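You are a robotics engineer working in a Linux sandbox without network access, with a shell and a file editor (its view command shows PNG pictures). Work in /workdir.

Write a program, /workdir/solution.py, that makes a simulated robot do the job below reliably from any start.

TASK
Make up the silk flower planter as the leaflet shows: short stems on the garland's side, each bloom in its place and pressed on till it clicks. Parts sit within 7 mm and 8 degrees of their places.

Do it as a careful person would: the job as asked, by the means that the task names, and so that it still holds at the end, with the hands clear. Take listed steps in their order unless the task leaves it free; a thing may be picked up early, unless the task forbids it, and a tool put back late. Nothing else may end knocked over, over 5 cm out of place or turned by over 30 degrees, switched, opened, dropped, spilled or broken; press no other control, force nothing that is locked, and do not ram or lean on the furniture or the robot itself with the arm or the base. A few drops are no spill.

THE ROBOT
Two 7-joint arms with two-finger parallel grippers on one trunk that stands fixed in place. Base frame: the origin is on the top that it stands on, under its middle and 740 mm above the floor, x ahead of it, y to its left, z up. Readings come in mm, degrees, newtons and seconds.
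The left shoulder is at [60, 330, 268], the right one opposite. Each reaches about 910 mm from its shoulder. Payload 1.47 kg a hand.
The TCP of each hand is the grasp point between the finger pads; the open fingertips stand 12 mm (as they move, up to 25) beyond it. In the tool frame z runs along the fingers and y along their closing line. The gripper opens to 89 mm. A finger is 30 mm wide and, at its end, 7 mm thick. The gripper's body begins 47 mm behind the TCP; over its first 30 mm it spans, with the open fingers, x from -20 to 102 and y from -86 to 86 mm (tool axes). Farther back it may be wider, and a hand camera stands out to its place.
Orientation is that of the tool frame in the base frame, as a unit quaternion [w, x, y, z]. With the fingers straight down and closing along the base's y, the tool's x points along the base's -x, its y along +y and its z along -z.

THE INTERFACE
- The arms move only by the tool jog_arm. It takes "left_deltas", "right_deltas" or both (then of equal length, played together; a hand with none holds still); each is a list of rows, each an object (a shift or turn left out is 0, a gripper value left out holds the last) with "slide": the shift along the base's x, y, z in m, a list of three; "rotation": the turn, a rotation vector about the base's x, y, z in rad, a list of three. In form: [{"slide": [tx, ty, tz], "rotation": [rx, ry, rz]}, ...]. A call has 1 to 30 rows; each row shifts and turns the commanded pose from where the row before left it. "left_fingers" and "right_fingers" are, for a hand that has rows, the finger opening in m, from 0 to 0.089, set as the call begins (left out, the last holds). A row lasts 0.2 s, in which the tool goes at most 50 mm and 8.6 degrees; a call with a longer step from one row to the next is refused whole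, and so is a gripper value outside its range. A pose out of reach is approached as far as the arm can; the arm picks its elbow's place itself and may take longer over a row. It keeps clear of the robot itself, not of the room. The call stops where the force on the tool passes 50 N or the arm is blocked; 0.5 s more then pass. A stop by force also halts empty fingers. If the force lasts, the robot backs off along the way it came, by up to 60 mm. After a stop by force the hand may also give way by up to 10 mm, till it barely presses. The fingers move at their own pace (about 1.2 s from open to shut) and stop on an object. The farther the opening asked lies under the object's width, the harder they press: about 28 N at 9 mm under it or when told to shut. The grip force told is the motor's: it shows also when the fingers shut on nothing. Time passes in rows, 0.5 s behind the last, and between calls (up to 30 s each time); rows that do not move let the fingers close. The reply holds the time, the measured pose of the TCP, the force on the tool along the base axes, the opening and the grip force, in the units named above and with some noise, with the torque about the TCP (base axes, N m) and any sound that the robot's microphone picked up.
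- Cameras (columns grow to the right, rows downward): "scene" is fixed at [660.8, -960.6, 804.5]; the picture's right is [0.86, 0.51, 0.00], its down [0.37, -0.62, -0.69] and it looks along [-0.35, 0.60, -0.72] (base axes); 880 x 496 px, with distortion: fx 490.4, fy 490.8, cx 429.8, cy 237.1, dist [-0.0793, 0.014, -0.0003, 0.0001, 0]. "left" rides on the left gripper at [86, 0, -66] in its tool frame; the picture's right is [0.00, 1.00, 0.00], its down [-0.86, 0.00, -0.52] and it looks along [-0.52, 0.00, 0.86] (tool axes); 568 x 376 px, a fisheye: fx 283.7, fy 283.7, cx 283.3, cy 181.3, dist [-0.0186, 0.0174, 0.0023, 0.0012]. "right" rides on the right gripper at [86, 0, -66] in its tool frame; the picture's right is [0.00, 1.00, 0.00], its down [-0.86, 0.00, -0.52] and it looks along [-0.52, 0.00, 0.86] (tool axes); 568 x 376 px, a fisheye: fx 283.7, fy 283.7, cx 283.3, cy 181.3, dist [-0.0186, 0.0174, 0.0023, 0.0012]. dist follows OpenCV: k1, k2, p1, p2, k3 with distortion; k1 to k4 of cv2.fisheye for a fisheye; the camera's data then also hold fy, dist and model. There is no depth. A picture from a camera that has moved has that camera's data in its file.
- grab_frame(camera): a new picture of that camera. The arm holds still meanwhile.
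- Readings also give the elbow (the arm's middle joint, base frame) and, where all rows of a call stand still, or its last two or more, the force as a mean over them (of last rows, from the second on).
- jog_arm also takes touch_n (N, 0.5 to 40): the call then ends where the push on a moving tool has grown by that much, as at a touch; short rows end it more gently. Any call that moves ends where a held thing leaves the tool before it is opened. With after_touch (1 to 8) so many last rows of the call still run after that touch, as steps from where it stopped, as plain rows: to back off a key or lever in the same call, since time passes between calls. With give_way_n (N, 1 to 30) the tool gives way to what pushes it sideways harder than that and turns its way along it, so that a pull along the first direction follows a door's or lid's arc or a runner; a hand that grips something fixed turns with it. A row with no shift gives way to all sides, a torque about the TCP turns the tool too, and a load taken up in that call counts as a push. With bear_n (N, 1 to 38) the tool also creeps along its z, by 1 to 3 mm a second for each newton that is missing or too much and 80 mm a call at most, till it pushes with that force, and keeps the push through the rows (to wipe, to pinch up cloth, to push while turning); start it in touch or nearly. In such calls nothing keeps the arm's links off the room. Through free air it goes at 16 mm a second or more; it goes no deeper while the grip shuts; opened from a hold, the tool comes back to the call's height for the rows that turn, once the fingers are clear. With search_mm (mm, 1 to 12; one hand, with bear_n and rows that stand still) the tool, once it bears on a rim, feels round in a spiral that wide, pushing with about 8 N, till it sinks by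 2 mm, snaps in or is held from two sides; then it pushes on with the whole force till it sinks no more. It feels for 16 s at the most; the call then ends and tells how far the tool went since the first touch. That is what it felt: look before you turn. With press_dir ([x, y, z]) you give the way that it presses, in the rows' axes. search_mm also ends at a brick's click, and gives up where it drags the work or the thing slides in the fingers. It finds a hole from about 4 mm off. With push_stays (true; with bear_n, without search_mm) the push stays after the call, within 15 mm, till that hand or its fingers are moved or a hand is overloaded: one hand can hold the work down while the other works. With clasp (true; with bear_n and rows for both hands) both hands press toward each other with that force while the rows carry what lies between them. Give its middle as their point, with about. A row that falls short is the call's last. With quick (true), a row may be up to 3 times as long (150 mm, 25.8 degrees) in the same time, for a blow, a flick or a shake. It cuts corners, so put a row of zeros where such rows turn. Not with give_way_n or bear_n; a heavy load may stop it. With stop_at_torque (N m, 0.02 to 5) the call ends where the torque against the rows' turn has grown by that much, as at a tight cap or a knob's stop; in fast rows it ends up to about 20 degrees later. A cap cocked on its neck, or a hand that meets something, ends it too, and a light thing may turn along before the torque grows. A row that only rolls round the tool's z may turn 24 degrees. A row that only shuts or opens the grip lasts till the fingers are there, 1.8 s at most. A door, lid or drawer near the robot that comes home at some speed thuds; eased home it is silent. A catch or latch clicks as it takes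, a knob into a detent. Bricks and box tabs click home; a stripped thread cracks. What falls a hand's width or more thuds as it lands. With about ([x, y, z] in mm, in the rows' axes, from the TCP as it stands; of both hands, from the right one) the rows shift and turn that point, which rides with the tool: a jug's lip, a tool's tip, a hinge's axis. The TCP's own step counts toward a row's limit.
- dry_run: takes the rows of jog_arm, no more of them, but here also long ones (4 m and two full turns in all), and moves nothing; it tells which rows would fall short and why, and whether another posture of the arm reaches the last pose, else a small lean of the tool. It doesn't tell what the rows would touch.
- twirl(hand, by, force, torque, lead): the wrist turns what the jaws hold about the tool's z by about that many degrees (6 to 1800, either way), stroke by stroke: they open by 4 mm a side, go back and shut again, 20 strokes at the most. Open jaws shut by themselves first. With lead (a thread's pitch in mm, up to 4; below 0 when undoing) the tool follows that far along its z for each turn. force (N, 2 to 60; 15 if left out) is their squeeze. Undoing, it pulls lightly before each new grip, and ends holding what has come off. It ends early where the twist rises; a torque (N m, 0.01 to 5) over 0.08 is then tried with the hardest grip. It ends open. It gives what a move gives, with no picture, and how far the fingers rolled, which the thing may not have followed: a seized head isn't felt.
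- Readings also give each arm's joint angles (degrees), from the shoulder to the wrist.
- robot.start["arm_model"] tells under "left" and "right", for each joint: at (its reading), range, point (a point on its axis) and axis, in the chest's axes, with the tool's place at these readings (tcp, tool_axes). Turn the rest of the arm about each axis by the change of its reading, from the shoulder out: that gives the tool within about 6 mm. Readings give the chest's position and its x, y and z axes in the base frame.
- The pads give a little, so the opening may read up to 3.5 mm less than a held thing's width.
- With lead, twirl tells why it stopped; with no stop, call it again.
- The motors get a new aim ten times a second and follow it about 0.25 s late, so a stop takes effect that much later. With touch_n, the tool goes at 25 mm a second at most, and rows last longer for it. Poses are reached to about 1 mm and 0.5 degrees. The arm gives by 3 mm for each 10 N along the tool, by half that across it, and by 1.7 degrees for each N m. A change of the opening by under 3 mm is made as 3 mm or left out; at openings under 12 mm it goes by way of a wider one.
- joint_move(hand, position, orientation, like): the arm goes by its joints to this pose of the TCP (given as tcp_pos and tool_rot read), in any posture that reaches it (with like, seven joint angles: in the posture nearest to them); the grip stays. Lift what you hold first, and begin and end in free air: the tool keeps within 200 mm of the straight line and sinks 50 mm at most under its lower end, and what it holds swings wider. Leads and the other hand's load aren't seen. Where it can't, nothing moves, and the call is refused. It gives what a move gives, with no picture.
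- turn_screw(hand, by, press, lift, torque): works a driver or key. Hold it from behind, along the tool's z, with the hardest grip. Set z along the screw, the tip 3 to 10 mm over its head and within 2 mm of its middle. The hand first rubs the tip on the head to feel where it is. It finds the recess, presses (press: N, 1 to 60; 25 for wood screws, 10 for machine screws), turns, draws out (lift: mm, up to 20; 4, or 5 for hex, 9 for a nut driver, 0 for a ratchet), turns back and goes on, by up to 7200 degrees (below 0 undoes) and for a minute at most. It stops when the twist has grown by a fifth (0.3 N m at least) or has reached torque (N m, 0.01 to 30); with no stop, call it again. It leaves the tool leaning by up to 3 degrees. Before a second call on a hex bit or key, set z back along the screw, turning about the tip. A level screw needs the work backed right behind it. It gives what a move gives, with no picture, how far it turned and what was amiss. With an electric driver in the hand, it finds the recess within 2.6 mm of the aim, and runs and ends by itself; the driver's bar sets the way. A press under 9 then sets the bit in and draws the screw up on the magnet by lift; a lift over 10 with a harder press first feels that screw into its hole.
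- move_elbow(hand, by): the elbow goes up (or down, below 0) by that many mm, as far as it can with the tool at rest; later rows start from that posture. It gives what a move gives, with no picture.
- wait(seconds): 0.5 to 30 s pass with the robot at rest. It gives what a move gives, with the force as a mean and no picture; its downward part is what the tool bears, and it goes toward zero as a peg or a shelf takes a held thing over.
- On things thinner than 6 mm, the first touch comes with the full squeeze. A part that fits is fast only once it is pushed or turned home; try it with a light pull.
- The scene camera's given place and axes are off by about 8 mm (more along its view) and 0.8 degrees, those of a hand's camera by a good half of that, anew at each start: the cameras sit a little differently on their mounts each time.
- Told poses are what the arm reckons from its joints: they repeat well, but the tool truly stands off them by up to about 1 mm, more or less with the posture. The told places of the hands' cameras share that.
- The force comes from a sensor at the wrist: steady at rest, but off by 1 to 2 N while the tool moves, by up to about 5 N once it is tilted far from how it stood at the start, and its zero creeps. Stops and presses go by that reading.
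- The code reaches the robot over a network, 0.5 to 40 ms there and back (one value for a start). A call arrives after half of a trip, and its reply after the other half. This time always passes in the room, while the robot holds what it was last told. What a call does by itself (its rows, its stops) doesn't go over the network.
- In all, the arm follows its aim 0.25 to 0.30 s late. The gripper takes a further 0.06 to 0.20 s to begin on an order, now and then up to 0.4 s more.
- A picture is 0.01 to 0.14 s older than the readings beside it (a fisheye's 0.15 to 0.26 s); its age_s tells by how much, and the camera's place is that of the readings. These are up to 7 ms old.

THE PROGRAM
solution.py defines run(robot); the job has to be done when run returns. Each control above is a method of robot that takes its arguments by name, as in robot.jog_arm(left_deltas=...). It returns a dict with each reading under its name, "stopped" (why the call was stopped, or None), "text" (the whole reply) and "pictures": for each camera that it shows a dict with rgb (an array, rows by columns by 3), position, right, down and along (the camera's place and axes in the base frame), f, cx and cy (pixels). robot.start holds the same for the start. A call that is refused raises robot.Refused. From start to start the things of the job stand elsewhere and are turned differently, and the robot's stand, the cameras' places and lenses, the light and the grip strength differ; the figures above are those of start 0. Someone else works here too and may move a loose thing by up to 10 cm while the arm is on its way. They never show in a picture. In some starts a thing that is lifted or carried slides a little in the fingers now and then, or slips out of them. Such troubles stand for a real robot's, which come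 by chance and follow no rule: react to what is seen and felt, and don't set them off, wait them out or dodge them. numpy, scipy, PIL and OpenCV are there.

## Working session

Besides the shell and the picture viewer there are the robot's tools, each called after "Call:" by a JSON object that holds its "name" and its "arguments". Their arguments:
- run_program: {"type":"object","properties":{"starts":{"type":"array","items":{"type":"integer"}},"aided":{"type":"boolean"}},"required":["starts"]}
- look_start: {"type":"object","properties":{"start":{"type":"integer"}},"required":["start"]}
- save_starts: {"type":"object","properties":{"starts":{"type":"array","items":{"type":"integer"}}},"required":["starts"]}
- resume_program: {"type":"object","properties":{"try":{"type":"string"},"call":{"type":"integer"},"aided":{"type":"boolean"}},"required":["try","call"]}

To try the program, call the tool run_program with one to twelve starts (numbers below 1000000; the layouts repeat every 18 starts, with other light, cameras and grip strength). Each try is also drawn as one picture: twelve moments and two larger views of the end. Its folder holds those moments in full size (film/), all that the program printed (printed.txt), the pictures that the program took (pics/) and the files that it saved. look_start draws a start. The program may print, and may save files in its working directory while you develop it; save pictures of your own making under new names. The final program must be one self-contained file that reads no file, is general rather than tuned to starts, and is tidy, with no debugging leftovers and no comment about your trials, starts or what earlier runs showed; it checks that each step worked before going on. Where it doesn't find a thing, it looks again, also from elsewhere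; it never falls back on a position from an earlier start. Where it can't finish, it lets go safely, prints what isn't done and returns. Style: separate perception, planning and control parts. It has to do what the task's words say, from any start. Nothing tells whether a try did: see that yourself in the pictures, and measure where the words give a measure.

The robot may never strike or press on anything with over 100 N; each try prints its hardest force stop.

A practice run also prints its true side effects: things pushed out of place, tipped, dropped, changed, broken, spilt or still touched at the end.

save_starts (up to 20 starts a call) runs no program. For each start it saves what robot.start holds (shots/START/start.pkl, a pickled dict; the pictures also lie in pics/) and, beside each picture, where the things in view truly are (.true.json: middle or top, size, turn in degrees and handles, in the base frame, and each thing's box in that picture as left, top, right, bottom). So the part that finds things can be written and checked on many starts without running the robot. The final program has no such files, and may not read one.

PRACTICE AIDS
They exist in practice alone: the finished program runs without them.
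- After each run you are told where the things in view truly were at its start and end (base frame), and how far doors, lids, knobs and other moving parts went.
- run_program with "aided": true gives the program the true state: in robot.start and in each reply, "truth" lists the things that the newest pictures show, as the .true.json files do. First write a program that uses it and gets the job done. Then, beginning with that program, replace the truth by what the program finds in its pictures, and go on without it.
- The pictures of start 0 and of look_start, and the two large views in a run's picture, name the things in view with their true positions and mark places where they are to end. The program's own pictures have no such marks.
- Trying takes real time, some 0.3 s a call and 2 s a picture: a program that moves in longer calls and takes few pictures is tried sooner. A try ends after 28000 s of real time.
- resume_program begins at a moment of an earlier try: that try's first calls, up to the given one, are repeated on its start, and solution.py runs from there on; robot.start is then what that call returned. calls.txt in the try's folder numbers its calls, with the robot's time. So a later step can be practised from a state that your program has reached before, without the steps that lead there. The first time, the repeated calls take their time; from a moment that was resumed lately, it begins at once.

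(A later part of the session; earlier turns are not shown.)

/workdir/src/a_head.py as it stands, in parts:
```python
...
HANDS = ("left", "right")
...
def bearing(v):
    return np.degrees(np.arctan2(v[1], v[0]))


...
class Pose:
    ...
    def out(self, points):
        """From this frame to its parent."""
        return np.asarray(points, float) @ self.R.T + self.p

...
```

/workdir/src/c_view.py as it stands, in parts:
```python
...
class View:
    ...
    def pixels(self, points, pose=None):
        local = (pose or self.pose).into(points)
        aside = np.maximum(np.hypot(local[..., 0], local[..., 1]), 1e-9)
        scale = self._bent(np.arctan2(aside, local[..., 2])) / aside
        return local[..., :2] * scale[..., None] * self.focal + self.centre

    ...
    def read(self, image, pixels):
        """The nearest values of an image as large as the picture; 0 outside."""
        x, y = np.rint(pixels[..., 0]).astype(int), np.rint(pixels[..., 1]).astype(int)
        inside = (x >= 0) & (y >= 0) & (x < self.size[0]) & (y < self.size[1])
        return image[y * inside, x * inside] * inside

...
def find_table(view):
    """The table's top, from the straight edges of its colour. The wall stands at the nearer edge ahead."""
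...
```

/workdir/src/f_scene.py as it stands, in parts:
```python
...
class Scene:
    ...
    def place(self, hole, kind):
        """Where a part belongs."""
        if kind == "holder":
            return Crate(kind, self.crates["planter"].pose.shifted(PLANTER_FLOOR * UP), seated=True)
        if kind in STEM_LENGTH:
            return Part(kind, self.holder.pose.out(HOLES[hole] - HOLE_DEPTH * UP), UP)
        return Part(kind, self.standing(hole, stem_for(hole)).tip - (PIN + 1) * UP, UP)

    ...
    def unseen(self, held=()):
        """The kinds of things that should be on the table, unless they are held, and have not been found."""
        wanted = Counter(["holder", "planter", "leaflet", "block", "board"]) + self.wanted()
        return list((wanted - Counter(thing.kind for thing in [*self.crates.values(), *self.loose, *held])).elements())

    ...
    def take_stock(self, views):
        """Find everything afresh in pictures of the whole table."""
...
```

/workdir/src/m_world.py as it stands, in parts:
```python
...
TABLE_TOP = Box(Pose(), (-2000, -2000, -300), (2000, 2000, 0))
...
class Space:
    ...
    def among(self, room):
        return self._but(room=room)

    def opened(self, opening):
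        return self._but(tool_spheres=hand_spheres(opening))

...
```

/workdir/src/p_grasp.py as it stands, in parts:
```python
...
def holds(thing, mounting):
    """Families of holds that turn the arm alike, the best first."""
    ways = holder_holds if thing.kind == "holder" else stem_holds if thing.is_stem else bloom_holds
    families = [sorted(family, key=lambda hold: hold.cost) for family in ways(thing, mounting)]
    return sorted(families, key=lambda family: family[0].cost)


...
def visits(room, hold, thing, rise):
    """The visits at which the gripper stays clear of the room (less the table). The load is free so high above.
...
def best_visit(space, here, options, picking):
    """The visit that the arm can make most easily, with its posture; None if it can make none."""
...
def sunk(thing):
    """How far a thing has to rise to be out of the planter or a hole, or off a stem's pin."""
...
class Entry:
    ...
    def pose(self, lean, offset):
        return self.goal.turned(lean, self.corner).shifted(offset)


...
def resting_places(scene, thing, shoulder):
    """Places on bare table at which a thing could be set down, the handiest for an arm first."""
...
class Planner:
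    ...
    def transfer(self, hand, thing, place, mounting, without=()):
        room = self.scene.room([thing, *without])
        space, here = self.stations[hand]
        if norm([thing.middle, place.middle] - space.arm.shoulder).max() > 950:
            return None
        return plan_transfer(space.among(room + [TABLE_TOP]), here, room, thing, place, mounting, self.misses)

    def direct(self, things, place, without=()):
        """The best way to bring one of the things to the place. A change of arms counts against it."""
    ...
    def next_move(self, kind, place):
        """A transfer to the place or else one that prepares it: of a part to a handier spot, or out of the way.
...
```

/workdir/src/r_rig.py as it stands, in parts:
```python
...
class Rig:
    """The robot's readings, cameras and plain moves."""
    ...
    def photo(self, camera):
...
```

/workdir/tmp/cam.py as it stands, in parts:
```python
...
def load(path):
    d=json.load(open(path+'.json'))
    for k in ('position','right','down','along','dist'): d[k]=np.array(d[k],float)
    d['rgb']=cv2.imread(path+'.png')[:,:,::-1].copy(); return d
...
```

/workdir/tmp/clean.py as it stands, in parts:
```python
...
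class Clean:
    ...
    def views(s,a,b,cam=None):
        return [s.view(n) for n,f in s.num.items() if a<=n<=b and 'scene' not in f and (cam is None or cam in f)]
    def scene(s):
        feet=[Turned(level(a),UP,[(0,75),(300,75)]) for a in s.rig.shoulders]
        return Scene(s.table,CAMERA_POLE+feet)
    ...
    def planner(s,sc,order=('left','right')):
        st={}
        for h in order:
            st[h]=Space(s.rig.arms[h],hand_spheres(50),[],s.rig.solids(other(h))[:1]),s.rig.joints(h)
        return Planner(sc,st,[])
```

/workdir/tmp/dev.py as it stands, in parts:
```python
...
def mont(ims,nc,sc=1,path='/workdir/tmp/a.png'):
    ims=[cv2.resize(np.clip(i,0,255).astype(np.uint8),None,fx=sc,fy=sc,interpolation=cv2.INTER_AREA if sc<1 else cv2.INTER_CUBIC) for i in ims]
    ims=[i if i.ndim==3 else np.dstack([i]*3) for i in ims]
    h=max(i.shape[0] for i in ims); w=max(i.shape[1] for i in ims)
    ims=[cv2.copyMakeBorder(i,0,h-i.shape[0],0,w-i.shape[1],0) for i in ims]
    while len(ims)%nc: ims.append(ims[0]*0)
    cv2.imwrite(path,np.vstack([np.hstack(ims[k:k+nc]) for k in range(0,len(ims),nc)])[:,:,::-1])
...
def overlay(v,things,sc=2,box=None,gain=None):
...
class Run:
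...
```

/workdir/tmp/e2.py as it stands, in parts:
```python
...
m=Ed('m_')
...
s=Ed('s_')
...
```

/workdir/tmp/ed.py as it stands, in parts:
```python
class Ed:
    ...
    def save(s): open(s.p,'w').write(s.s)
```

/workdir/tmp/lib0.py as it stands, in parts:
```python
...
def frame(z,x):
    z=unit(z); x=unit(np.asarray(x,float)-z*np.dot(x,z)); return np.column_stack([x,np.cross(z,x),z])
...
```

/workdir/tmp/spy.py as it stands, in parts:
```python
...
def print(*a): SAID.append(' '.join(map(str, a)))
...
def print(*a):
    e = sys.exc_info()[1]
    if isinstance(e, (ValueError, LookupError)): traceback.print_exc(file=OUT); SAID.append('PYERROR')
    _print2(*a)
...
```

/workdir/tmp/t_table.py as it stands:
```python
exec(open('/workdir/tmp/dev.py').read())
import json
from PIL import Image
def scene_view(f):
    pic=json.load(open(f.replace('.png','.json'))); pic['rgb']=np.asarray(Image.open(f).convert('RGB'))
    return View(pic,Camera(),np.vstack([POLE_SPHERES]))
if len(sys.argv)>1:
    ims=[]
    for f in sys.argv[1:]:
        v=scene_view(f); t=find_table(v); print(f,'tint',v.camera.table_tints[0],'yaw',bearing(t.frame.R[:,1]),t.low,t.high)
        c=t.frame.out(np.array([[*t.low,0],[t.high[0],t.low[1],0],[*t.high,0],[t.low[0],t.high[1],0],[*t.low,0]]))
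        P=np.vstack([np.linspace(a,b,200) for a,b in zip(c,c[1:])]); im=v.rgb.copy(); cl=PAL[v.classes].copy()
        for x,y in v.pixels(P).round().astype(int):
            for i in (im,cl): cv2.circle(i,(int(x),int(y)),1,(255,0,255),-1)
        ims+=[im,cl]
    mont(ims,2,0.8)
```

View /workdir/tmp/a.png

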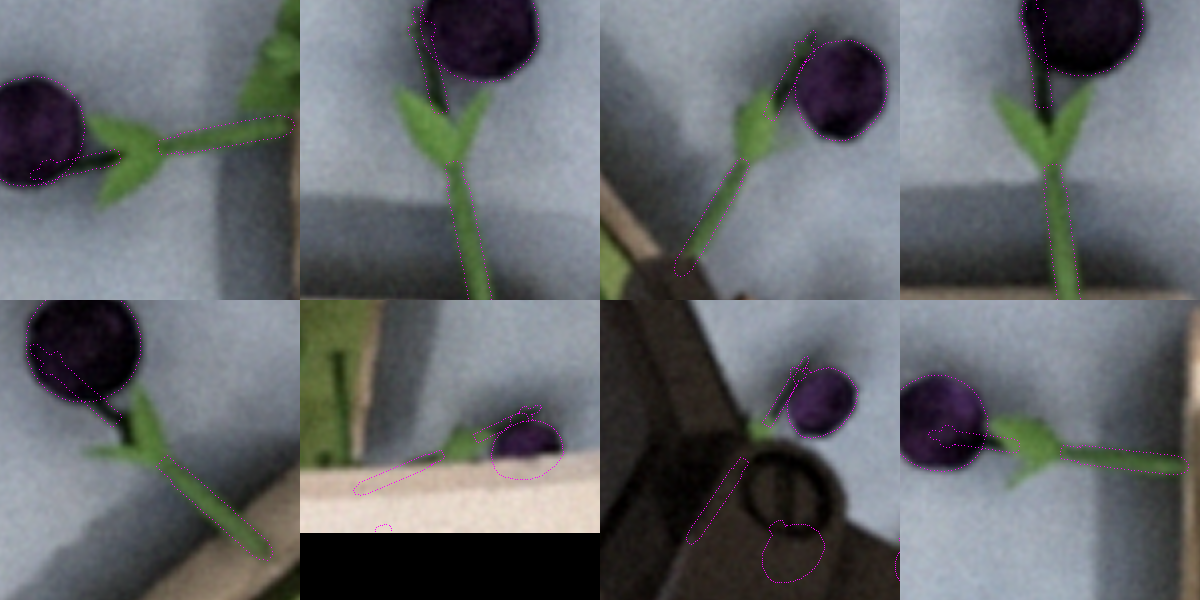

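```bash
cd /workdir; cat > tmp/t131b.py <<'EOF'
exec(open('/workdir/tmp/clean.py').read())
C=Clean('048',131)
C.rig.cameras['left'].correction=np.array([-0.64,0.79,-6.91,-0.59,-0.19,-0.31])
V=C.views(465,498)
sc=Run.scene(C,pickle.load(open('/workdir/tmp/sc131.pkl','rb'))); sc.views=V
P=C.planner(sc)
stem=[p for p in sc.loose if p.is_stem][0]
room=sc.room([stem])
for mounting in (True,False):
  for fam in holds(stem,mounting):
    for hold in fam:
        v=visits(room,hold,stem,sunk(stem)+14)
        if v:
            b=[best_visit(s.among(room+[TABLE_TOP]).opened(hold.opening),q,v,True) for s,q in P.stations.values()]
            print(mounting,'slant',round(np.degrees(np.arctan2(-hold.load.axis[0],-hold.load.axis[2]))),'cost',round(hold.cost),hold.opening,len(v),round(min(x.cost for x in v)),[x and round(x.cost) for x in b])
            break
t=time.time()
print(P.direct([stem],sc.place(4,'short')),time.time()-t)
for sh in C.rig.shoulders:
    for spot in resting_places(sc,stem,sh):
        print(spot.middle,[(p:=P.transfer(h,stem,spot,False)) and round(p.cost) for h in HANDS])
EOF
python3 tmp/t131b.py
```

```text
True slant 45 cost 0 26 13 24 [None, None]
True slant 55 cost 10 26 15 24 [59, 36]
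True slant 36 cost 20 26 6 49 [None, None]
True slant 65 cost 30 26 17 24 [60, 34]
False slant 90 cost 0 26 5 66 [83, 85]
False slant -90 cost 10 26 17 24 [33, 34]
False slant 70 cost 20 26 17 24 [59, 33]
False slant -115 cost 30 26 4 72 [89, 99]
False slant 45 cost 40 26 13 24 [None, None]
Transfer(hand='left', hold=Hold(load=Part(kind='short', foot=array([27.1 ,  0.  , 42.34]), axis=array([-0.82,  0.  , -0.57])), opening=26, squeeze=0, cost=10.0), thing=Part(kind='short', foot=array([306.71, 179.7 ,  50.43]), axis=array([ 0.74, -0.57, -0.35])), place=Part(kind='short', foot=array([284.34, 235.36,  25.  ]), axis=array([0., 0., 1.])), pick=Visit(goal=<__main__.Pose object at 0x7ff77889bf50>, aside=<__main__.Pose object at 0x7ff7788969f0>, above=<__main__.Pose object at 0x7ff77889b3b0>, aloft=<__main__.Pose object at 0x7ff778894890>, cost=np.float64(59.928718316593766), posture=array([ -15.58,   53.58,   64.02,   99.61,  -28.02,  113.2 , -151.74])), put=Visit(goal=<__main__.Pose object at 0x7ff77889cf50>, aside=<__main__.Pose object at 0x7ff778884ef0>, above=<__main__.Pose object at 0x7ff778898b90>, aloft=<__main__.Pose object at 0x7ff778885d90>, cost=np.float64(53.95519792744611), posture=array([-32.05, -40.51,   0.64, 167.7 ,  48.96,  85.56,  46.69])), mounting=True) 2.139699935913086
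[454.62 194.44  16.29] [49, 51]
[486.99 163.18  16.29] [49, 49]
[331.8  -62.3   16.29] [49, 51]
[485.88 226.81  16.29] [50, 53]
[330.69   1.33  16.29] [50, 50]
[363.06 -29.93  16.29] [49, 51]
[299.43 -31.04  16.29] [51, 70]
[518.25 195.55  16.29] [49, 60]
[330.69   1.33  16.29] [49, 51]
[394.32   2.44  16.29] [49, 58]
[361.95  33.7   16.29] [48, 51]
[331.8  -62.3   16.29] [49, 53]
[363.06 -29.93  16.29] [49, 59]
[299.43 -31.04  16.29] [48, 52]
[425.58  34.81  16.29] [49, 58]
[454.62 194.44  16.29] [60, 59]
```

```bash
cd /workdir; cat > tmp/t131c.py <<'EOF'
exec(open('/workdir/tmp/clean.py').read())
C=Clean('048',131)
C.rig.cameras['left'].correction=np.array([-0.64,0.79,-6.91,-0.59,-0.19,-0.31])
mont([overlay(v,[],1) for v in C.views(533,616)[:20]],5,0.56)
for a,b in ((503,540),(574,616),(622,654),(660,695)):
    V=C.views(a,b)
    sc=Run.scene(C,pickle.load(open('/workdir/tmp/sc131.pkl','rb'))); sc.garland_known=True
    sc.take_stock(V); print(a,b,sc.unseen(),list(sc.mounted))
    for p in sc.loose: print('  ',p.kind,p.middle,p.foot,p.axis,round(p.lean))
    for c in sc.crates.values(): print('  ',c.kind,c.middle,bearing(c.pose.R[:,0]))
    pl=C.planner(sc).next_move('short',sc.place(4,'short')); print(pl and (pl.hand,pl.thing.kind,pl.mounting,pl.cost))
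EOF
python3 tmp/t131c.py
```

```text
503 540 [] [(0, 'short'), (1, 'long'), (2, 'short'), (3, 'long'), (5, 'long')]
   short [352.52 144.47  27.93] [306.59 179.67  50.18] [ 0.74 -0.57 -0.36] 111
   red [242.61  67.29  26.21] [242.61  67.29  -0.79] [0. 0. 1.] 0
   red [ 78.63 141.55  21.62] [ 60.09 134.35   3.37] [0.69 0.27 0.68] 47
   white [183.67 357.45  25.39] [183.67 357.45  -1.61] [0. 0. 1.] 0
   yellow [193.66 -71.54  25.45] [193.66 -71.54  -1.55] [-0. -0.  1.] 0
   yellow [ 78.67 -44.5   24.59] [ 78.67 -44.5   -2.41] [-0. -0.  1.] 0
   purple [378.81 102.43  26.81] [378.81 102.43  -0.19] [-0. -0.  1.] 0
   holder [340.79 267.57  39.  ] -136.03947569496995
   leaflet [615.84  72.62 132.31] -125.0999036788998
   planter [340.93 267.97  26.  ] -135.36447569496997
   block [535.14 433.29  18.  ] 45.23261752832203
   board [157.26  95.09   5.  ] 44.61728887838214
('left', 'short', True, np.float64(136.5993569072869))
574 616 [] [(0, 'short'), (1, 'long'), (2, 'short'), (3, 'long'), (5, 'long')]
   short [350.36 146.3   29.01] [304.64 181.26  52.05] [ 0.74 -0.56 -0.37] 112
   red [333.07 -63.41  26.59] [333.07 -63.41  -0.41] [-0.  0.  1.] 0
   red [ 80.06 137.34  16.55] [ 58.97 144.58   1.32] [ 0.78 -0.27  0.56] 56
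   white [183.13 357.62  26.03] [183.13 357.62  -0.97] [-0.  0.  1.] 0
   yellow [194.82 -71.14  26.31] [194.82 -71.14  -0.69] [-0. -0.  1.] 0
   yellow [ 79.44 -44.58  25.09] [ 79.44 -44.58  -1.91] [-0. -0.  1.] 0
   purple [378.8  102.33  26.96] [378.8  102.33  -0.04] [0. 0. 1.] 0
   holder [340.79 267.57  39.  ] -136.03947569496995
   leaflet [615.77  71.81 132.31] -125.09743795488772
   planter [340.98 268.14  26.  ] -135.28947569496995
   block [534.92 433.91  18.  ] -134.96731883997708
   board [157.03  95.08   5.  ] 44.600915252755414
None
622 654 [] [(0, 'short'), (1, 'long'), (2, 'short'), (3, 'long'), (5, 'long')]
   short [352.06 144.8   28.24] [306.47 180.35  50.65] [ 0.74 -0.57 -0.36] 111
   red [333.33 -63.94  26.  ] [333.33 -63.94  -1.  ] [-0. -0.  1.] 0
   red [ 81.3  139.54  20.2 ] [ 60.08 141.65   3.63] [ 0.79 -0.08  0.61] 52
   white [183.72 357.34  25.57] [183.72 357.34  -1.43] [-0.  0.  1.] 0
   yellow [194.72 -71.07  26.09] [194.72 -71.07  -0.91] [-0. -0.  1.] 0
   yellow [ 79.97 -44.67  24.68] [ 79.97 -44.67  -2.32] [-0. -0.  1.] 0
   purple [379.09 102.13  26.95] [379.09 102.13  -0.05] [ 0. -0.  1.] 0
   holder [340.79 267.57  39.  ] -136.03947569496995
   leaflet [617.02  72.24 132.31] -125.21590382329211
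   planter [340.85 267.37  26.  ] -135.21447569496993
   block [535.58 433.18  18.  ] 44.99974575327198
   board [157.42  95.46   5.  ] 44.55302927677546
None
660 695 [] [(0, 'short'), (1, 'long'), (2, 'short'), (3, 'long'), (5, 'long')]
   short [567.76  72.23  53.48] [527.8   24.95  50.1 ] [0.64 0.76 0.05] 87
   red [333.24 -63.9   25.94] [333.24 -63.9   -1.06] [ 0. -0.  1.] 0
   red [ 79.81 139.56  20.39] [ 59.16 144.73   3.79] [ 0.77 -0.19  0.61] 52
   white [183.59 357.54  26.02] [183.59 357.54  -0.98] [-0.  0.  1.] 0
   yellow [194.53 -71.2   26.64] [194.53 -71.2   -0.36] [-0. -0.  1.] 0
   yellow [ 77.95 -44.2   23.75] [ 77.95 -44.2   -3.25] [-0. -0.  1.] 0
   purple [378.95 102.12  26.69] [378.95 102.12  -0.31] [0. 0. 1.] 0
   holder [340.79 267.57  39.  ] -136.03947569496995
   leaflet [616.22  72.04 132.31] -125.20948506624309
   planter [340.97 267.88  26.  ] -135.36447569496997
   block [535.16 433.82  18.  ] 45.07783480213788
   board [157.21  95.15   5.  ] 44.49397785210429
None
```

View /workdir/tmp/a.png

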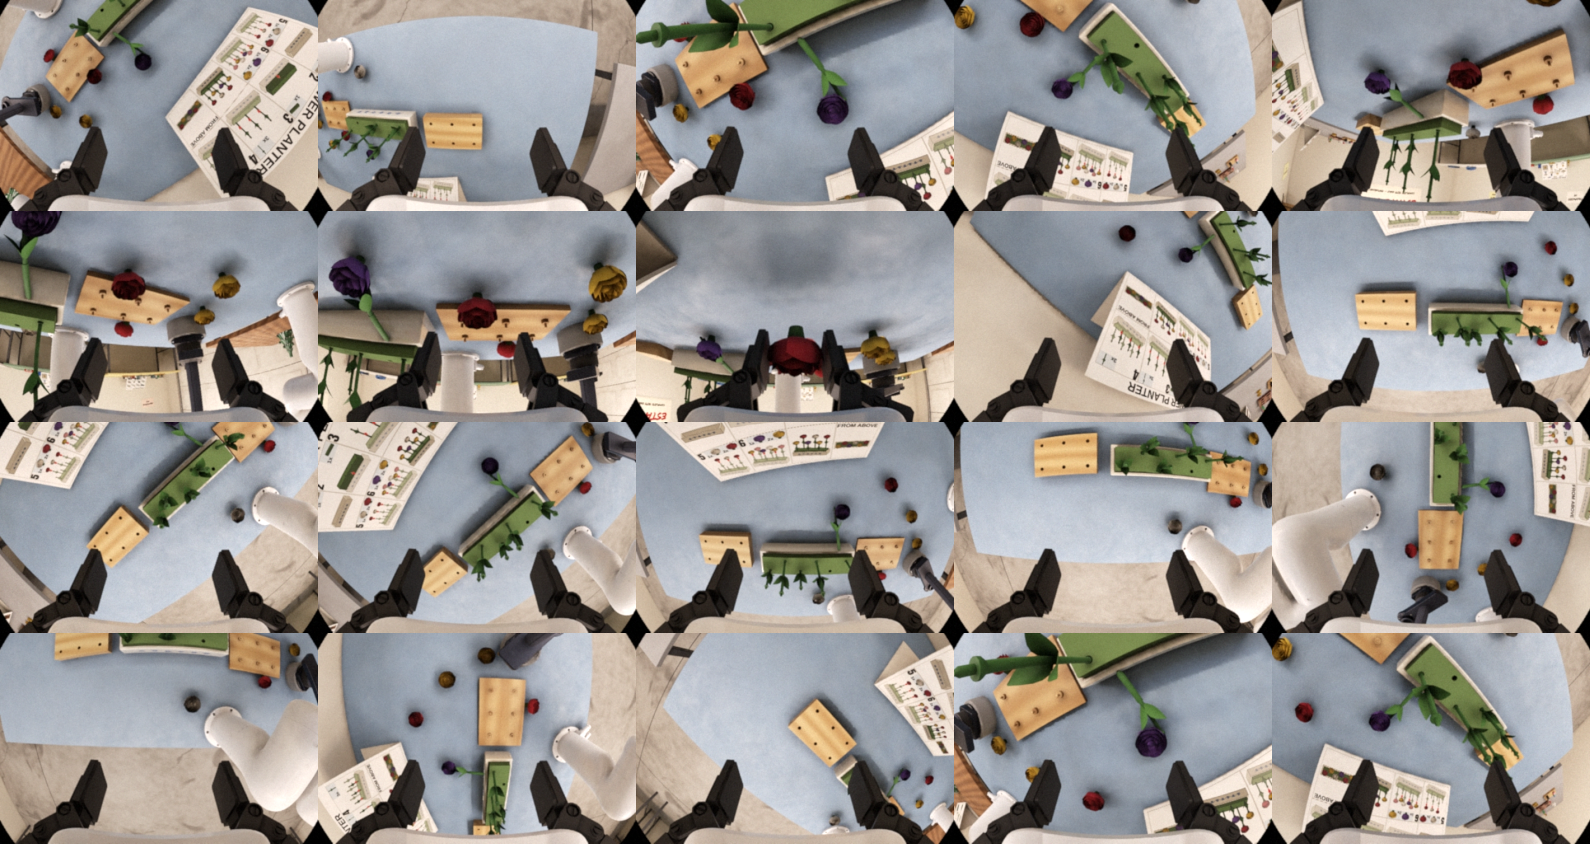

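Call:
{"name": "save_starts", "arguments": {"starts": [1008,1009,1010,1011,1012,1013,1014,1015,1016,1017,1018,1019,1020,1021,1022,1023,1024,1025,1026,1027]}}

```text
shots/1008: start.pkl, pics/000_scene.true.json, pics/000_right.true.json, pics/000_left.true.json
shots/1009: start.pkl, pics/000_scene.true.json, pics/000_right.true.json, pics/000_left.true.json
shots/1010: start.pkl, pics/000_scene.true.json, pics/000_right.true.json, pics/000_left.true.json
shots/1011: start.pkl, pics/000_scene.true.json, pics/000_right.true.json, pics/000_left.true.json
shots/1012: start.pkl, pics/000_scene.true.json, pics/000_right.true.json, pics/000_left.true.json
shots/1013: start.pkl, pics/000_scene.true.json, pics/000_right.true.json, pics/000_left.true.json
shots/1014: start.pkl, pics/000_scene.true.json, pics/000_right.true.json, pics/000_left.true.json
shots/1015: start.pkl, pics/000_scene.true.json, pics/000_right.true.json, pics/000_left.true.json
shots/1016: start.pkl, pics/000_scene.true.json, pics/000_right.true.json, pics/000_left.true.json
shots/1017: start.pkl, pics/000_scene.true.json, pics/000_right.true.json, pics/000_left.true.json
shots/1018: start.pkl, pics/000_scene.true.json, pics/000_right.true.json, pics/000_left.true.json
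shots/1019: start.pkl, pics/000_scene.true.json, pics/000_right.true.json, pics/000_left.true.json
shots/1020: start.pkl, pics/000_scene.true.json, pics/000_right.true.json, pics/000_left.true.json
shots/1021: start.pkl, pics/000_scene.true.json, pics/000_right.true.json, pics/000_left.true.json
shots/1022: start.pkl, pics/000_scene.true.json, pics/000_right.true.json, pics/000_left.true.json
shots/1023: start.pkl, pics/000_scene.true.json, pics/000_right.true.json, pics/000_left.true.json
shots/1024: start.pkl, pics/000_scene.true.json, pics/000_right.true.json, pics/000_left.true.json
shots/1025: start.pkl, pics/000_scene.true.json, pics/000_right.true.json, pics/000_left.true.json
shots/1026: start.pkl, pics/000_scene.true.json, pics/000_right.true.json, pics/000_left.true.json
shots/1027: start.pkl, pics/000_scene.true.json, pics/000_right.true.json, pics/000_left.true.json
```

```bash
cd /workdir; python3 tmp/t_table.py shots/126/pics/000_scene.png shots/0/pics/000_scene.png
```

```text
shots/126/pics/000_scene.png tint [ 5.36  0.11 -0.  ] yaw -44.50000000000002 [-2114.    -967.67] [ 297.98 1169.26]
shots/0/pics/000_scene.png tint [ 4.98  0.1  -0.02] yaw 45.0 [-265.4  -263.81] [1116.96  572.34]
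```

View /workdir/tmp/a.png

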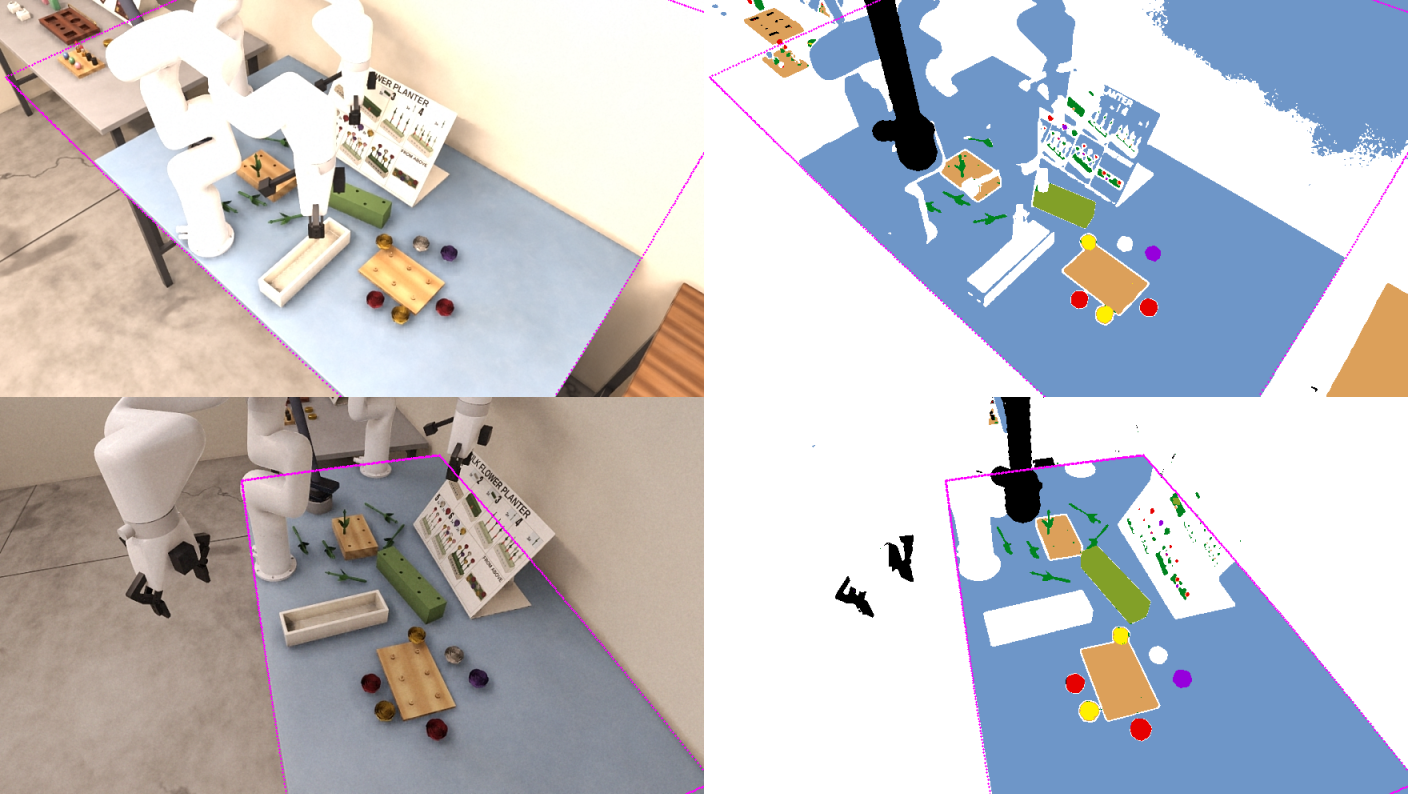

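Call:
{"name": "save_starts", "arguments": {"starts": [1028,1029,1030,1031,1032,1033,1034,1035,1036,1037,1038,1039,1040,1041,1042,1043,1044,1045,1046,1047]}}

```text
shots/1028: start.pkl, pics/000_scene.true.json, pics/000_right.true.json, pics/000_left.true.json
shots/1029: start.pkl, pics/000_scene.true.json, pics/000_right.true.json, pics/000_left.true.json
shots/1030: start.pkl, pics/000_scene.true.json, pics/000_right.true.json, pics/000_left.true.json
shots/1031: start.pkl, pics/000_scene.true.json, pics/000_right.true.json, pics/000_left.true.json
shots/1032: start.pkl, pics/000_scene.true.json, pics/000_right.true.json, pics/000_left.true.json
shots/1033: start.pkl, pics/000_scene.true.json, pics/000_right.true.json, pics/000_left.true.json
shots/1034: start.pkl, pics/000_scene.true.json, pics/000_right.true.json, pics/000_left.true.json
shots/1035: start.pkl, pics/000_scene.true.json, pics/000_right.true.json, pics/000_left.true.json
shots/1036: start.pkl, pics/000_scene.true.json, pics/000_right.true.json, pics/000_left.true.json
shots/1037: start.pkl, pics/000_scene.true.json, pics/000_right.true.json, pics/000_left.true.json
shots/1038: start.pkl, pics/000_scene.true.json, pics/000_right.true.json, pics/000_left.true.json
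shots/1039: start.pkl, pics/000_scene.true.json, pics/000_right.true.json, pics/000_left.true.json
shots/1040: start.pkl, pics/000_scene.true.json, pics/000_right.true.json, pics/000_left.true.json
shots/1041: start.pkl, pics/000_scene.true.json, pics/000_right.true.json, pics/000_left.true.json
shots/1042: start.pkl, pics/000_scene.true.json, pics/000_right.true.json, pics/000_left.true.json
shots/1043: start.pkl, pics/000_scene.true.json, pics/000_right.true.json, pics/000_left.true.json
shots/1044: start.pkl, pics/000_scene.true.json, pics/000_right.true.json, pics/000_left.true.json
shots/1045: start.pkl, pics/000_scene.true.json, pics/000_right.true.json, pics/000_left.true.json
shots/1046: start.pkl, pics/000_scene.true.json, pics/000_right.true.json, pics/000_left.true.json
shots/1047: start.pkl, pics/000_scene.true.json, pics/000_right.true.json, pics/000_left.true.json
```

Call:
{"name": "save_starts", "arguments": {"starts": [1048,1049,1050,1051,1052,1053,1054,1055,1056,1057,1058,1059,1060,1061,1062,1063,1064,1065,1066,1067]}}

```text
shots/1048: start.pkl, pics/000_scene.true.json, pics/000_right.true.json, pics/000_left.true.json
shots/1049: start.pkl, pics/000_scene.true.json, pics/000_right.true.json, pics/000_left.true.json
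shots/1050: start.pkl, pics/000_scene.true.json, pics/000_right.true.json, pics/000_left.true.json
shots/1051: start.pkl, pics/000_scene.true.json, pics/000_right.true.json, pics/000_left.true.json
shots/1052: start.pkl, pics/000_scene.true.json, pics/000_right.true.json, pics/000_left.true.json
shots/1053: start.pkl, pics/000_scene.true.json, pics/000_right.true.json, pics/000_left.true.json
shots/1054: start.pkl, pics/000_scene.true.json, pics/000_right.true.json, pics/000_left.true.json
shots/1055: start.pkl, pics/000_scene.true.json, pics/000_right.true.json, pics/000_left.true.json
shots/1056: start.pkl, pics/000_scene.true.json, pics/000_right.true.json, pics/000_left.true.json
shots/1057: start.pkl, pics/000_scene.true.json, pics/000_right.true.json, pics/000_left.true.json
shots/1058: start.pkl, pics/000_scene.true.json, pics/000_right.true.json, pics/000_left.true.json
shots/1059: start.pkl, pics/000_scene.true.json, pics/000_right.true.json, pics/000_left.true.json
shots/1060: start.pkl, pics/000_scene.true.json, pics/000_right.true.json, pics/000_left.true.json
shots/1061: start.pkl, pics/000_scene.true.json, pics/000_right.true.json, pics/000_left.true.json
shots/1062: start.pkl, pics/000_scene.true.json, pics/000_right.true.json, pics/000_left.true.json
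shots/1063: start.pkl, pics/000_scene.true.json, pics/000_right.true.json, pics/000_left.true.json
shots/1064: start.pkl, pics/000_scene.true.json, pics/000_right.true.json, pics/000_left.true.json
shots/1065: start.pkl, pics/000_scene.true.json, pics/000_right.true.json, pics/000_left.true.json
shots/1066: start.pkl, pics/000_scene.true.json, pics/000_right.true.json, pics/000_left.true.json
shots/1067: start.pkl, pics/000_scene.true.json, pics/000_right.true.json, pics/000_left.true.json
```

Call:
{"name": "save_starts", "arguments": {"starts": [1068,1069,1070,1071,1072,1073,1074,1075,1076,1077,1078,1079,1080,1081,1082,1083,1084,1085,1086,1087]}}

```text
shots/1068: start.pkl, pics/000_scene.true.json, pics/000_right.true.json, pics/000_left.true.json
shots/1069: start.pkl, pics/000_scene.true.json, pics/000_right.true.json, pics/000_left.true.json
shots/1070: start.pkl, pics/000_scene.true.json, pics/000_right.true.json, pics/000_left.true.json
shots/1071: start.pkl, pics/000_scene.true.json, pics/000_right.true.json, pics/000_left.true.json
shots/1072: start.pkl, pics/000_scene.true.json, pics/000_right.true.json, pics/000_left.true.json
shots/1073: start.pkl, pics/000_scene.true.json, pics/000_right.true.json, pics/000_left.true.json
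shots/1074: start.pkl, pics/000_scene.true.json, pics/000_right.true.json, pics/000_left.true.json
shots/1075: start.pkl, pics/000_scene.true.json, pics/000_right.true.json, pics/000_left.true.json
shots/1076: start.pkl, pics/000_scene.true.json, pics/000_right.true.json, pics/000_left.true.json
shots/1077: start.pkl, pics/000_scene.true.json, pics/000_right.true.json, pics/000_left.true.json
shots/1078: start.pkl, pics/000_scene.true.json, pics/000_right.true.json, pics/000_left.true.json
shots/1079: start.pkl, pics/000_scene.true.json, pics/000_right.true.json, pics/000_left.true.json
shots/1080: start.pkl, pics/000_scene.true.json, pics/000_right.true.json, pics/000_left.true.json
shots/1081: start.pkl, pics/000_scene.true.json, pics/000_right.true.json, pics/000_left.true.json
shots/1082: start.pkl, pics/000_scene.true.json, pics/000_right.true.json, pics/000_left.true.json
shots/1083: start.pkl, pics/000_scene.true.json, pics/000_right.true.json, pics/000_left.true.json
shots/1084: start.pkl, pics/000_scene.true.json, pics/000_right.true.json, pics/000_left.true.json
shots/1085: start.pkl, pics/000_scene.true.json, pics/000_right.true.json, pics/000_left.true.json
shots/1086: start.pkl, pics/000_scene.true.json, pics/000_right.true.json, pics/000_left.true.json
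shots/1087: start.pkl, pics/000_scene.true.json, pics/000_right.true.json, pics/000_left.true.json
```

Call:
{"name": "save_starts", "arguments": {"starts": [1088,1089,1090,1091,1092,1093,1094,1095,1096,1097,1098,1099,1100,1101,1102,1103,1104,1105,1106,1107]}}

```text
shots/1088: start.pkl, pics/000_scene.true.json, pics/000_right.true.json, pics/000_left.true.json
shots/1089: start.pkl, pics/000_scene.true.json, pics/000_right.true.json, pics/000_left.true.json
shots/1090: start.pkl, pics/000_scene.true.json, pics/000_right.true.json, pics/000_left.true.json
shots/1091: start.pkl, pics/000_scene.true.json, pics/000_right.true.json, pics/000_left.true.json
shots/1092: start.pkl, pics/000_scene.true.json, pics/000_right.true.json, pics/000_left.true.json
shots/1093: start.pkl, pics/000_scene.true.json, pics/000_right.true.json, pics/000_left.true.json
shots/1094: start.pkl, pics/000_scene.true.json, pics/000_right.true.json, pics/000_left.true.json
shots/1095: start.pkl, pics/000_scene.true.json, pics/000_right.true.json, pics/000_left.true.json
shots/1096: start.pkl, pics/000_scene.true.json, pics/000_right.true.json, pics/000_left.true.json
shots/1097: start.pkl, pics/000_scene.true.json, pics/000_right.true.json, pics/000_left.true.json
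shots/1098: start.pkl, pics/000_scene.true.json, pics/000_right.true.json, pics/000_left.true.json
shots/1099: start.pkl, pics/000_scene.true.json, pics/000_right.true.json, pics/000_left.true.json
shots/1100: start.pkl, pics/000_scene.true.json, pics/000_right.true.json, pics/000_left.true.json
shots/1101: start.pkl, pics/000_scene.true.json, pics/000_right.true.json, pics/000_left.true.json
shots/1102: start.pkl, pics/000_scene.true.json, pics/000_right.true.json, pics/000_left.true.json
shots/1103: start.pkl, pics/000_scene.true.json, pics/000_right.true.json, pics/000_left.true.json
shots/1104: start.pkl, pics/000_scene.true.json, pics/000_right.true.json, pics/000_left.true.json
shots/1105: start.pkl, pics/000_scene.true.json, pics/000_right.true.json, pics/000_left.true.json
shots/1106: start.pkl, pics/000_scene.true.json, pics/000_right.true.json, pics/000_left.true.json
shots/1107: start.pkl, pics/000_scene.true.json, pics/000_right.true.json, pics/000_left.true.json
```

Call:
{"name": "save_starts", "arguments": {"starts": [1108,1109,1110,1111,1112,1113,1114,1115,1116,1117,1118,1119,1120,1121,1122,1123,1124,1125,1126,1127]}}

```text
shots/1108: start.pkl, pics/000_scene.true.json, pics/000_right.true.json, pics/000_left.true.json
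shots/1109: start.pkl, pics/000_scene.true.json, pics/000_right.true.json, pics/000_left.true.json
shots/1110: start.pkl, pics/000_scene.true.json, pics/000_right.true.json, pics/000_left.true.json
shots/1111: start.pkl, pics/000_scene.true.json, pics/000_right.true.json, pics/000_left.true.json
shots/1112: start.pkl, pics/000_scene.true.json, pics/000_right.true.json, pics/000_left.true.json
shots/1113: start.pkl, pics/000_scene.true.json, pics/000_right.true.json, pics/000_left.true.json
shots/1114: start.pkl, pics/000_scene.true.json, pics/000_right.true.json, pics/000_left.true.json
shots/1115: start.pkl, pics/000_scene.true.json, pics/000_right.true.json, pics/000_left.true.json
shots/1116: start.pkl, pics/000_scene.true.json, pics/000_right.true.json, pics/000_left.true.json
shots/1117: start.pkl, pics/000_scene.true.json, pics/000_right.true.json, pics/000_left.true.json
shots/1118: start.pkl, pics/000_scene.true.json, pics/000_right.true.json, pics/000_left.true.json
shots/1119: start.pkl, pics/000_scene.true.json, pics/000_right.true.json, pics/000_left.true.json
shots/1120: start.pkl, pics/000_scene.true.json, pics/000_right.true.json, pics/000_left.true.json
shots/1121: start.pkl, pics/000_scene.true.json, pics/000_right.true.json, pics/000_left.true.json
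shots/1122: start.pkl, pics/000_scene.true.json, pics/000_right.true.json, pics/000_left.true.json
shots/1123: start.pkl, pics/000_scene.true.json, pics/000_right.true.json, pics/000_left.true.json
shots/1124: start.pkl, pics/000_scene.true.json, pics/000_right.true.json, pics/000_left.true.json
shots/1125: start.pkl, pics/000_scene.true.json, pics/000_right.true.json, pics/000_left.true.json
shots/1126: start.pkl, pics/000_scene.true.json, pics/000_right.true.json, pics/000_left.true.json
shots/1127: start.pkl, pics/000_scene.true.json, pics/000_right.true.json, pics/000_left.true.json
```

Call:
{"name": "save_starts", "arguments": {"starts": [1128,1129,1130,1131,1132,1133,1134,1135,1136,1137,1138,1139,1140,1141,1142,1143,1144,1145,1146,1147]}}

```text
shots/1128: start.pkl, pics/000_scene.true.json, pics/000_right.true.json, pics/000_left.true.json
shots/1129: start.pkl, pics/000_scene.true.json, pics/000_right.true.json, pics/000_left.true.json
shots/1130: start.pkl, pics/000_scene.true.json, pics/000_right.true.json, pics/000_left.true.json
shots/1131: start.pkl, pics/000_scene.true.json, pics/000_right.true.json, pics/000_left.true.json
shots/1132: start.pkl, pics/000_scene.true.json, pics/000_right.true.json, pics/000_left.true.json
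shots/1133: start.pkl, pics/000_scene.true.json, pics/000_right.true.json, pics/000_left.true.json
shots/1134: start.pkl, pics/000_scene.true.json, pics/000_right.true.json, pics/000_left.true.json
shots/1135: start.pkl, pics/000_scene.true.json, pics/000_right.true.json, pics/000_left.true.json
shots/1136: start.pkl, pics/000_scene.true.json, pics/000_right.true.json, pics/000_left.true.json
shots/1137: start.pkl, pics/000_scene.true.json, pics/000_right.true.json, pics/000_left.true.json
shots/1138: start.pkl, pics/000_scene.true.json, pics/000_right.true.json, pics/000_left.true.json
shots/1139: start.pkl, pics/000_scene.true.json, pics/000_right.true.json, pics/000_left.true.json
shots/1140: start.pkl, pics/000_scene.true.json, pics/000_right.true.json, pics/000_left.true.json
shots/1141: start.pkl, pics/000_scene.true.json, pics/000_right.true.json, pics/000_left.true.json
shots/1142: start.pkl, pics/000_scene.true.json, pics/000_right.true.json, pics/000_left.true.json
shots/1143: start.pkl, pics/000_scene.true.json, pics/000_right.true.json, pics/000_left.true.json
shots/1144: start.pkl, pics/000_scene.true.json, pics/000_right.true.json, pics/000_left.true.json
shots/1145: start.pkl, pics/000_scene.true.json, pics/000_right.true.json, pics/000_left.true.json
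shots/1146: start.pkl, pics/000_scene.true.json, pics/000_right.true.json, pics/000_left.true.json
shots/1147: start.pkl, pics/000_scene.true.json, pics/000_right.true.json, pics/000_left.true.json
```

```bash
cd /workdir; cat > tmp/t_tables.py <<'EOF'
exec(open('/workdir/tmp/dev.py').read())
import json
class F2:
    def __init__(s,st): s.start=st; s.state=st
    def wait(s,seconds): return s.start
    def grab_frame(s,camera): return s.start
def start_views(n):
    st=pickle.load(open(f'/workdir/shots/{n}/start.pkl','rb')); rig=Rig(F2(st))
    return rig,{c:rig.photo(c) for c in ('scene','left','right')}
def truth(n):
    T={}
    for c in ('scene','left','right'):
        for t in json.load(open(f'/workdir/shots/{n}/pics/000_{c}.true.json'))['things']: T[t['name'],tuple(t['centre'])]=t
    return list(T.values())
STARTS=sorted(int(d) for d in os.listdir('/workdir/shots'))
if __name__=='__main__' and len(sys.argv)>1 and sys.argv[1]=='all':
    rows=[]
    for n in STARTS:
        rig,V=start_views(n); v=V['scene']
        try: t=find_table(v)
        except Trouble as e: print(n,e); continue
        rows.append((n%18,n,bearing(t.frame.R[:,1]),*t.low,*t.high,*[x for c in V.values() for x in (*c.camera.table_tints[0][:2],100*(c.rgb[...,0]>245).mean())]))
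    rows=np.array(sorted(rows)); np.save('/workdir/tmp/tables.npy',rows)
    for lay in range(18):
        r=rows[rows[:,0]==lay]; m=np.median(r,0)
        print(lay,len(r),'yaw',m[2],r[:,2].min(),r[:,2].max(),'low',m[3:5].round(),'high',m[5:7].round(),'wall',r[:,6].min().round(),r[:,6].max().round(),'depth',(r[:,6]-r[:,4]).min().round(),(r[:,6]-r[:,4]).max().round(),'len',(r[:,5]-r[:,3]).min().round(),(r[:,5]-r[:,3]).max().round())
    for k,nm in ((7,'scene'),(10,'left'),(13,'right')):
        print(nm,'light',np.percentile(rows[:,k],[0,5,50,95,100]),'blue',np.percentile(rows[:,k+1],[0,5,50,95,100]),'clip',np.percentile(rows[:,k+2],[50,80,90,95,100]))
        print('  most clipped',[(int(r[1]),round(r[k+2])) for r in rows[np.argsort(-rows[:,k+2])[:8]]])
EOF
time python3 tmp/t_tables.py all
```

```text
0 11 yaw 45.0 -45.0 46.00000000000001 low [-262. -266.] high [1150.  592.] wall 556.0 1168.0 depth 836.0 1434.0 len 1324.0 2452.0
1 10 yaw 45.0 43.50000000000001 46.5 low [-301. -273.] high [1117.  586.] wall 558.0 889.0 depth 833.0 1162.0 len 1287.0 2250.0
2 10 yaw 45.0 44.00000000000001 46.5 low [-252. -264.] high [1193.  586.] wall 547.0 642.0 depth 843.0 896.0 len 1342.0 1536.0
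3 10 yaw -45.50000000000001 -46.0 -44.50000000000002 low [-1130.  -268.] high [303. 577.] wall 535.0 629.0 depth 821.0 890.0 len 1238.0 1467.0
4 10 yaw -44.50000000000002 -47.000000000000014 -44.50000000000002 low [-1149.  -262.] high [298. 579.] wall 482.0 631.0 depth 821.0 864.0 len 1333.0 1475.0
5 11 yaw -45.0 -46.0 -44.0 low [-1154.  -261.] high [283. 591.] wall 545.0 619.0 depth 835.0 1588.0 len 1266.0 1465.0
6 10 yaw 45.0 44.5 46.5 low [-264. -268.] high [1162.  583.] wall 543.0 614.0 depth 829.0 868.0 len 1273.0 1463.0
7 10 yaw -45.50000000000001 -46.0 -44.0 low [-1145.  -266.] high [273. 585.] wall 543.0 631.0 depth 832.0 876.0 len 1110.0 1441.0
8 10 yaw 44.5 44.00000000000001 45.50000000000001 low [-245. -266.] high [1174.  587.] wall 563.0 672.0 depth 844.0 871.0 len 1369.0 1453.0
9 10 yaw 44.75 43.50000000000001 46.00000000000001 low [-266. -270.] high [1186.  582.] wall 552.0 611.0 depth 827.0 863.0 len 1359.0 1892.0
10 10 yaw -45.25 -46.0 -44.50000000000002 low [-1150.  -258.] high [281. 592.] wall 543.0 639.0 depth 832.0 876.0 len 1257.0 1488.0
11 10 yaw 45.50000000000001 44.00000000000001 46.5 low [-248. -269.] high [1191.  584.] wall 545.0 608.0 depth 834.0 867.0 len 1381.0 1454.0
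12 10 yaw -45.0 -46.5 -44.50000000000002 low [-1123.  -264.] high [265. 584.] wall 563.0 599.0 depth 837.0 862.0 len 1270.0 1463.0
13 10 yaw 45.0 44.5 46.5 low [-251. -268.] high [1162.  585.] wall 552.0 628.0 depth 832.0 872.0 len 1244.0 1440.0
14 9 yaw 44.5 44.00000000000001 45.50000000000001 low [-247. -267.] high [1188.  576.] wall 554.0 600.0 depth 833.0 861.0 len 1416.0 1473.0
15 9 yaw -45.50000000000001 -46.5 -44.50000000000002 low [-1118.  -262.] high [298. 586.] wall 540.0 630.0 depth 839.0 866.0 len 1311.0 1483.0
16 9 yaw -45.0 -46.0 -43.50000000000001 low [-1092.  -261.] high [296. 592.] wall 548.0 622.0 depth 837.0 870.0 len 1267.0 1484.0
17 10 yaw -45.25 -46.0 -44.50000000000002 low [-1071.  -261.] high [296. 586.] wall 551.0 600.0 depth 844.0 861.0 len 1260.0 1449.0
scene light [4.48 4.72 4.87 5.04 5.36] blue [0.03 0.07 0.15 0.25 0.31] clip [ 0.    0.02  0.14  0.32 39.77]
  most clipped [(126, 40), (1064, 3), (1139, 3), (1147, 2), (29, 1), (11, 1), (1132, 0), (1079, 0)]
left light [4.58 4.72 4.89 5.1  5.26] blue [0.02 0.07 0.14 0.23 0.34] clip [0.   0.01 0.05 0.19 1.31]
  most clipped [(1053, 1), (1030, 1), (13, 1), (1112, 1), (1130, 0), (1052, 0), (1087, 0), (1082, 0)]
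right light [4.63 4.7  4.9  5.09 5.13] blue [-0.07  0.05  0.14  0.22  0.28] clip [0.   0.   0.04 0.08 8.35]
  most clipped [(1020, 8), (1138, 6), (1092, 3), (21, 0), (125, 0), (1090, 0), (1069, 0), (1105, 0)]
real	0m27.130s
user	0m44.236s
sys	0m0.904s
```

```bash
cd /workdir; cat > tmp/t_tab2.py <<'EOF'
exec(open('/workdir/tmp/t_tables.py').read())
rows=np.load('/workdir/tmp/tables.npy')
depth=rows[:,6]-rows[:,4]; ln=rows[:,5]-rows[:,3]
bad=rows[(depth>885)|(depth<822)|(ln>1540)|(rows[:,6]>645)|(rows[:,6]<530)]
print(bad[:,:10].round(2))
ims=[]
for n in [int(a) for a in sys.argv[1:]] or [int(r[1]) for r in bad if r[1]!=126]:
    rig,V=start_views(n); v=V['scene']; t=find_table(v)
    c=t.frame.out(np.array([[*t.low,0],[t.high[0],t.low[1],0],[*t.high,0],[t.low[0],t.high[1],0],[*t.low,0]]))
    P=np.vstack([np.linspace(a,b,200) for a,b in zip(c,c[1:])]); im=v.rgb.copy(); cl=PAL[v.classes].copy()
    for x,y in v.pixels(P).round().astype(int):
        for i in (im,cl): cv2.circle(i,(int(x),int(y)),1,(255,0,255),-1)
    cv2.putText(im,str(n),(10,40),0,1.3,(255,0,0),3)
    ims+=[im,cl]
mont(ims,4,0.45)
EOF
python3 tmp/t_tab2.py
```

```text
[[    0.     126.     -45.   -2154.26  -266.2    297.84  1167.82     5.36     0.11    39.77]
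 [    1.    1063.      44.    -305.18  -272.47  1944.35   889.38     4.63     0.22     0.  ]
 [    2.    1010.      44.    -345.36  -263.12  1185.13   633.       4.78     0.13     0.  ]
 [    2.    1064.      44.5   -283.24  -250.09  1202.69   642.33     5.16     0.15     2.85]
 [    2.    1100.      44.    -371.77  -244.82  1163.93   640.48     4.92     0.07     0.03]
 [    3.       3.     -45.5  -1158.51  -260.84   308.16   629.17     5.07     0.11     0.01]
 [    3.      21.     -46.   -1053.98  -286.28   240.52   535.12     4.95     0.23     0.  ]
 [    4.    1084.     -47.   -1176.07  -339.36   157.26   481.58     5.03     0.16     0.32]
 [    5.    1049.     -45.   -1170.96 -1001.38    96.87   586.62     4.78     0.24     0.  ]
 [    5.    1121.     -44.   -1151.42  -703.35   114.97   583.38     4.84     0.23     0.03]
 [    8.    1016.      44.    -260.65  -199.21  1182.63   672.16     4.79     0.2      0.  ]
 [    9.    1089.      45.    -693.6   -267.83  1198.72   588.94     4.78     0.18     0.  ]]
```

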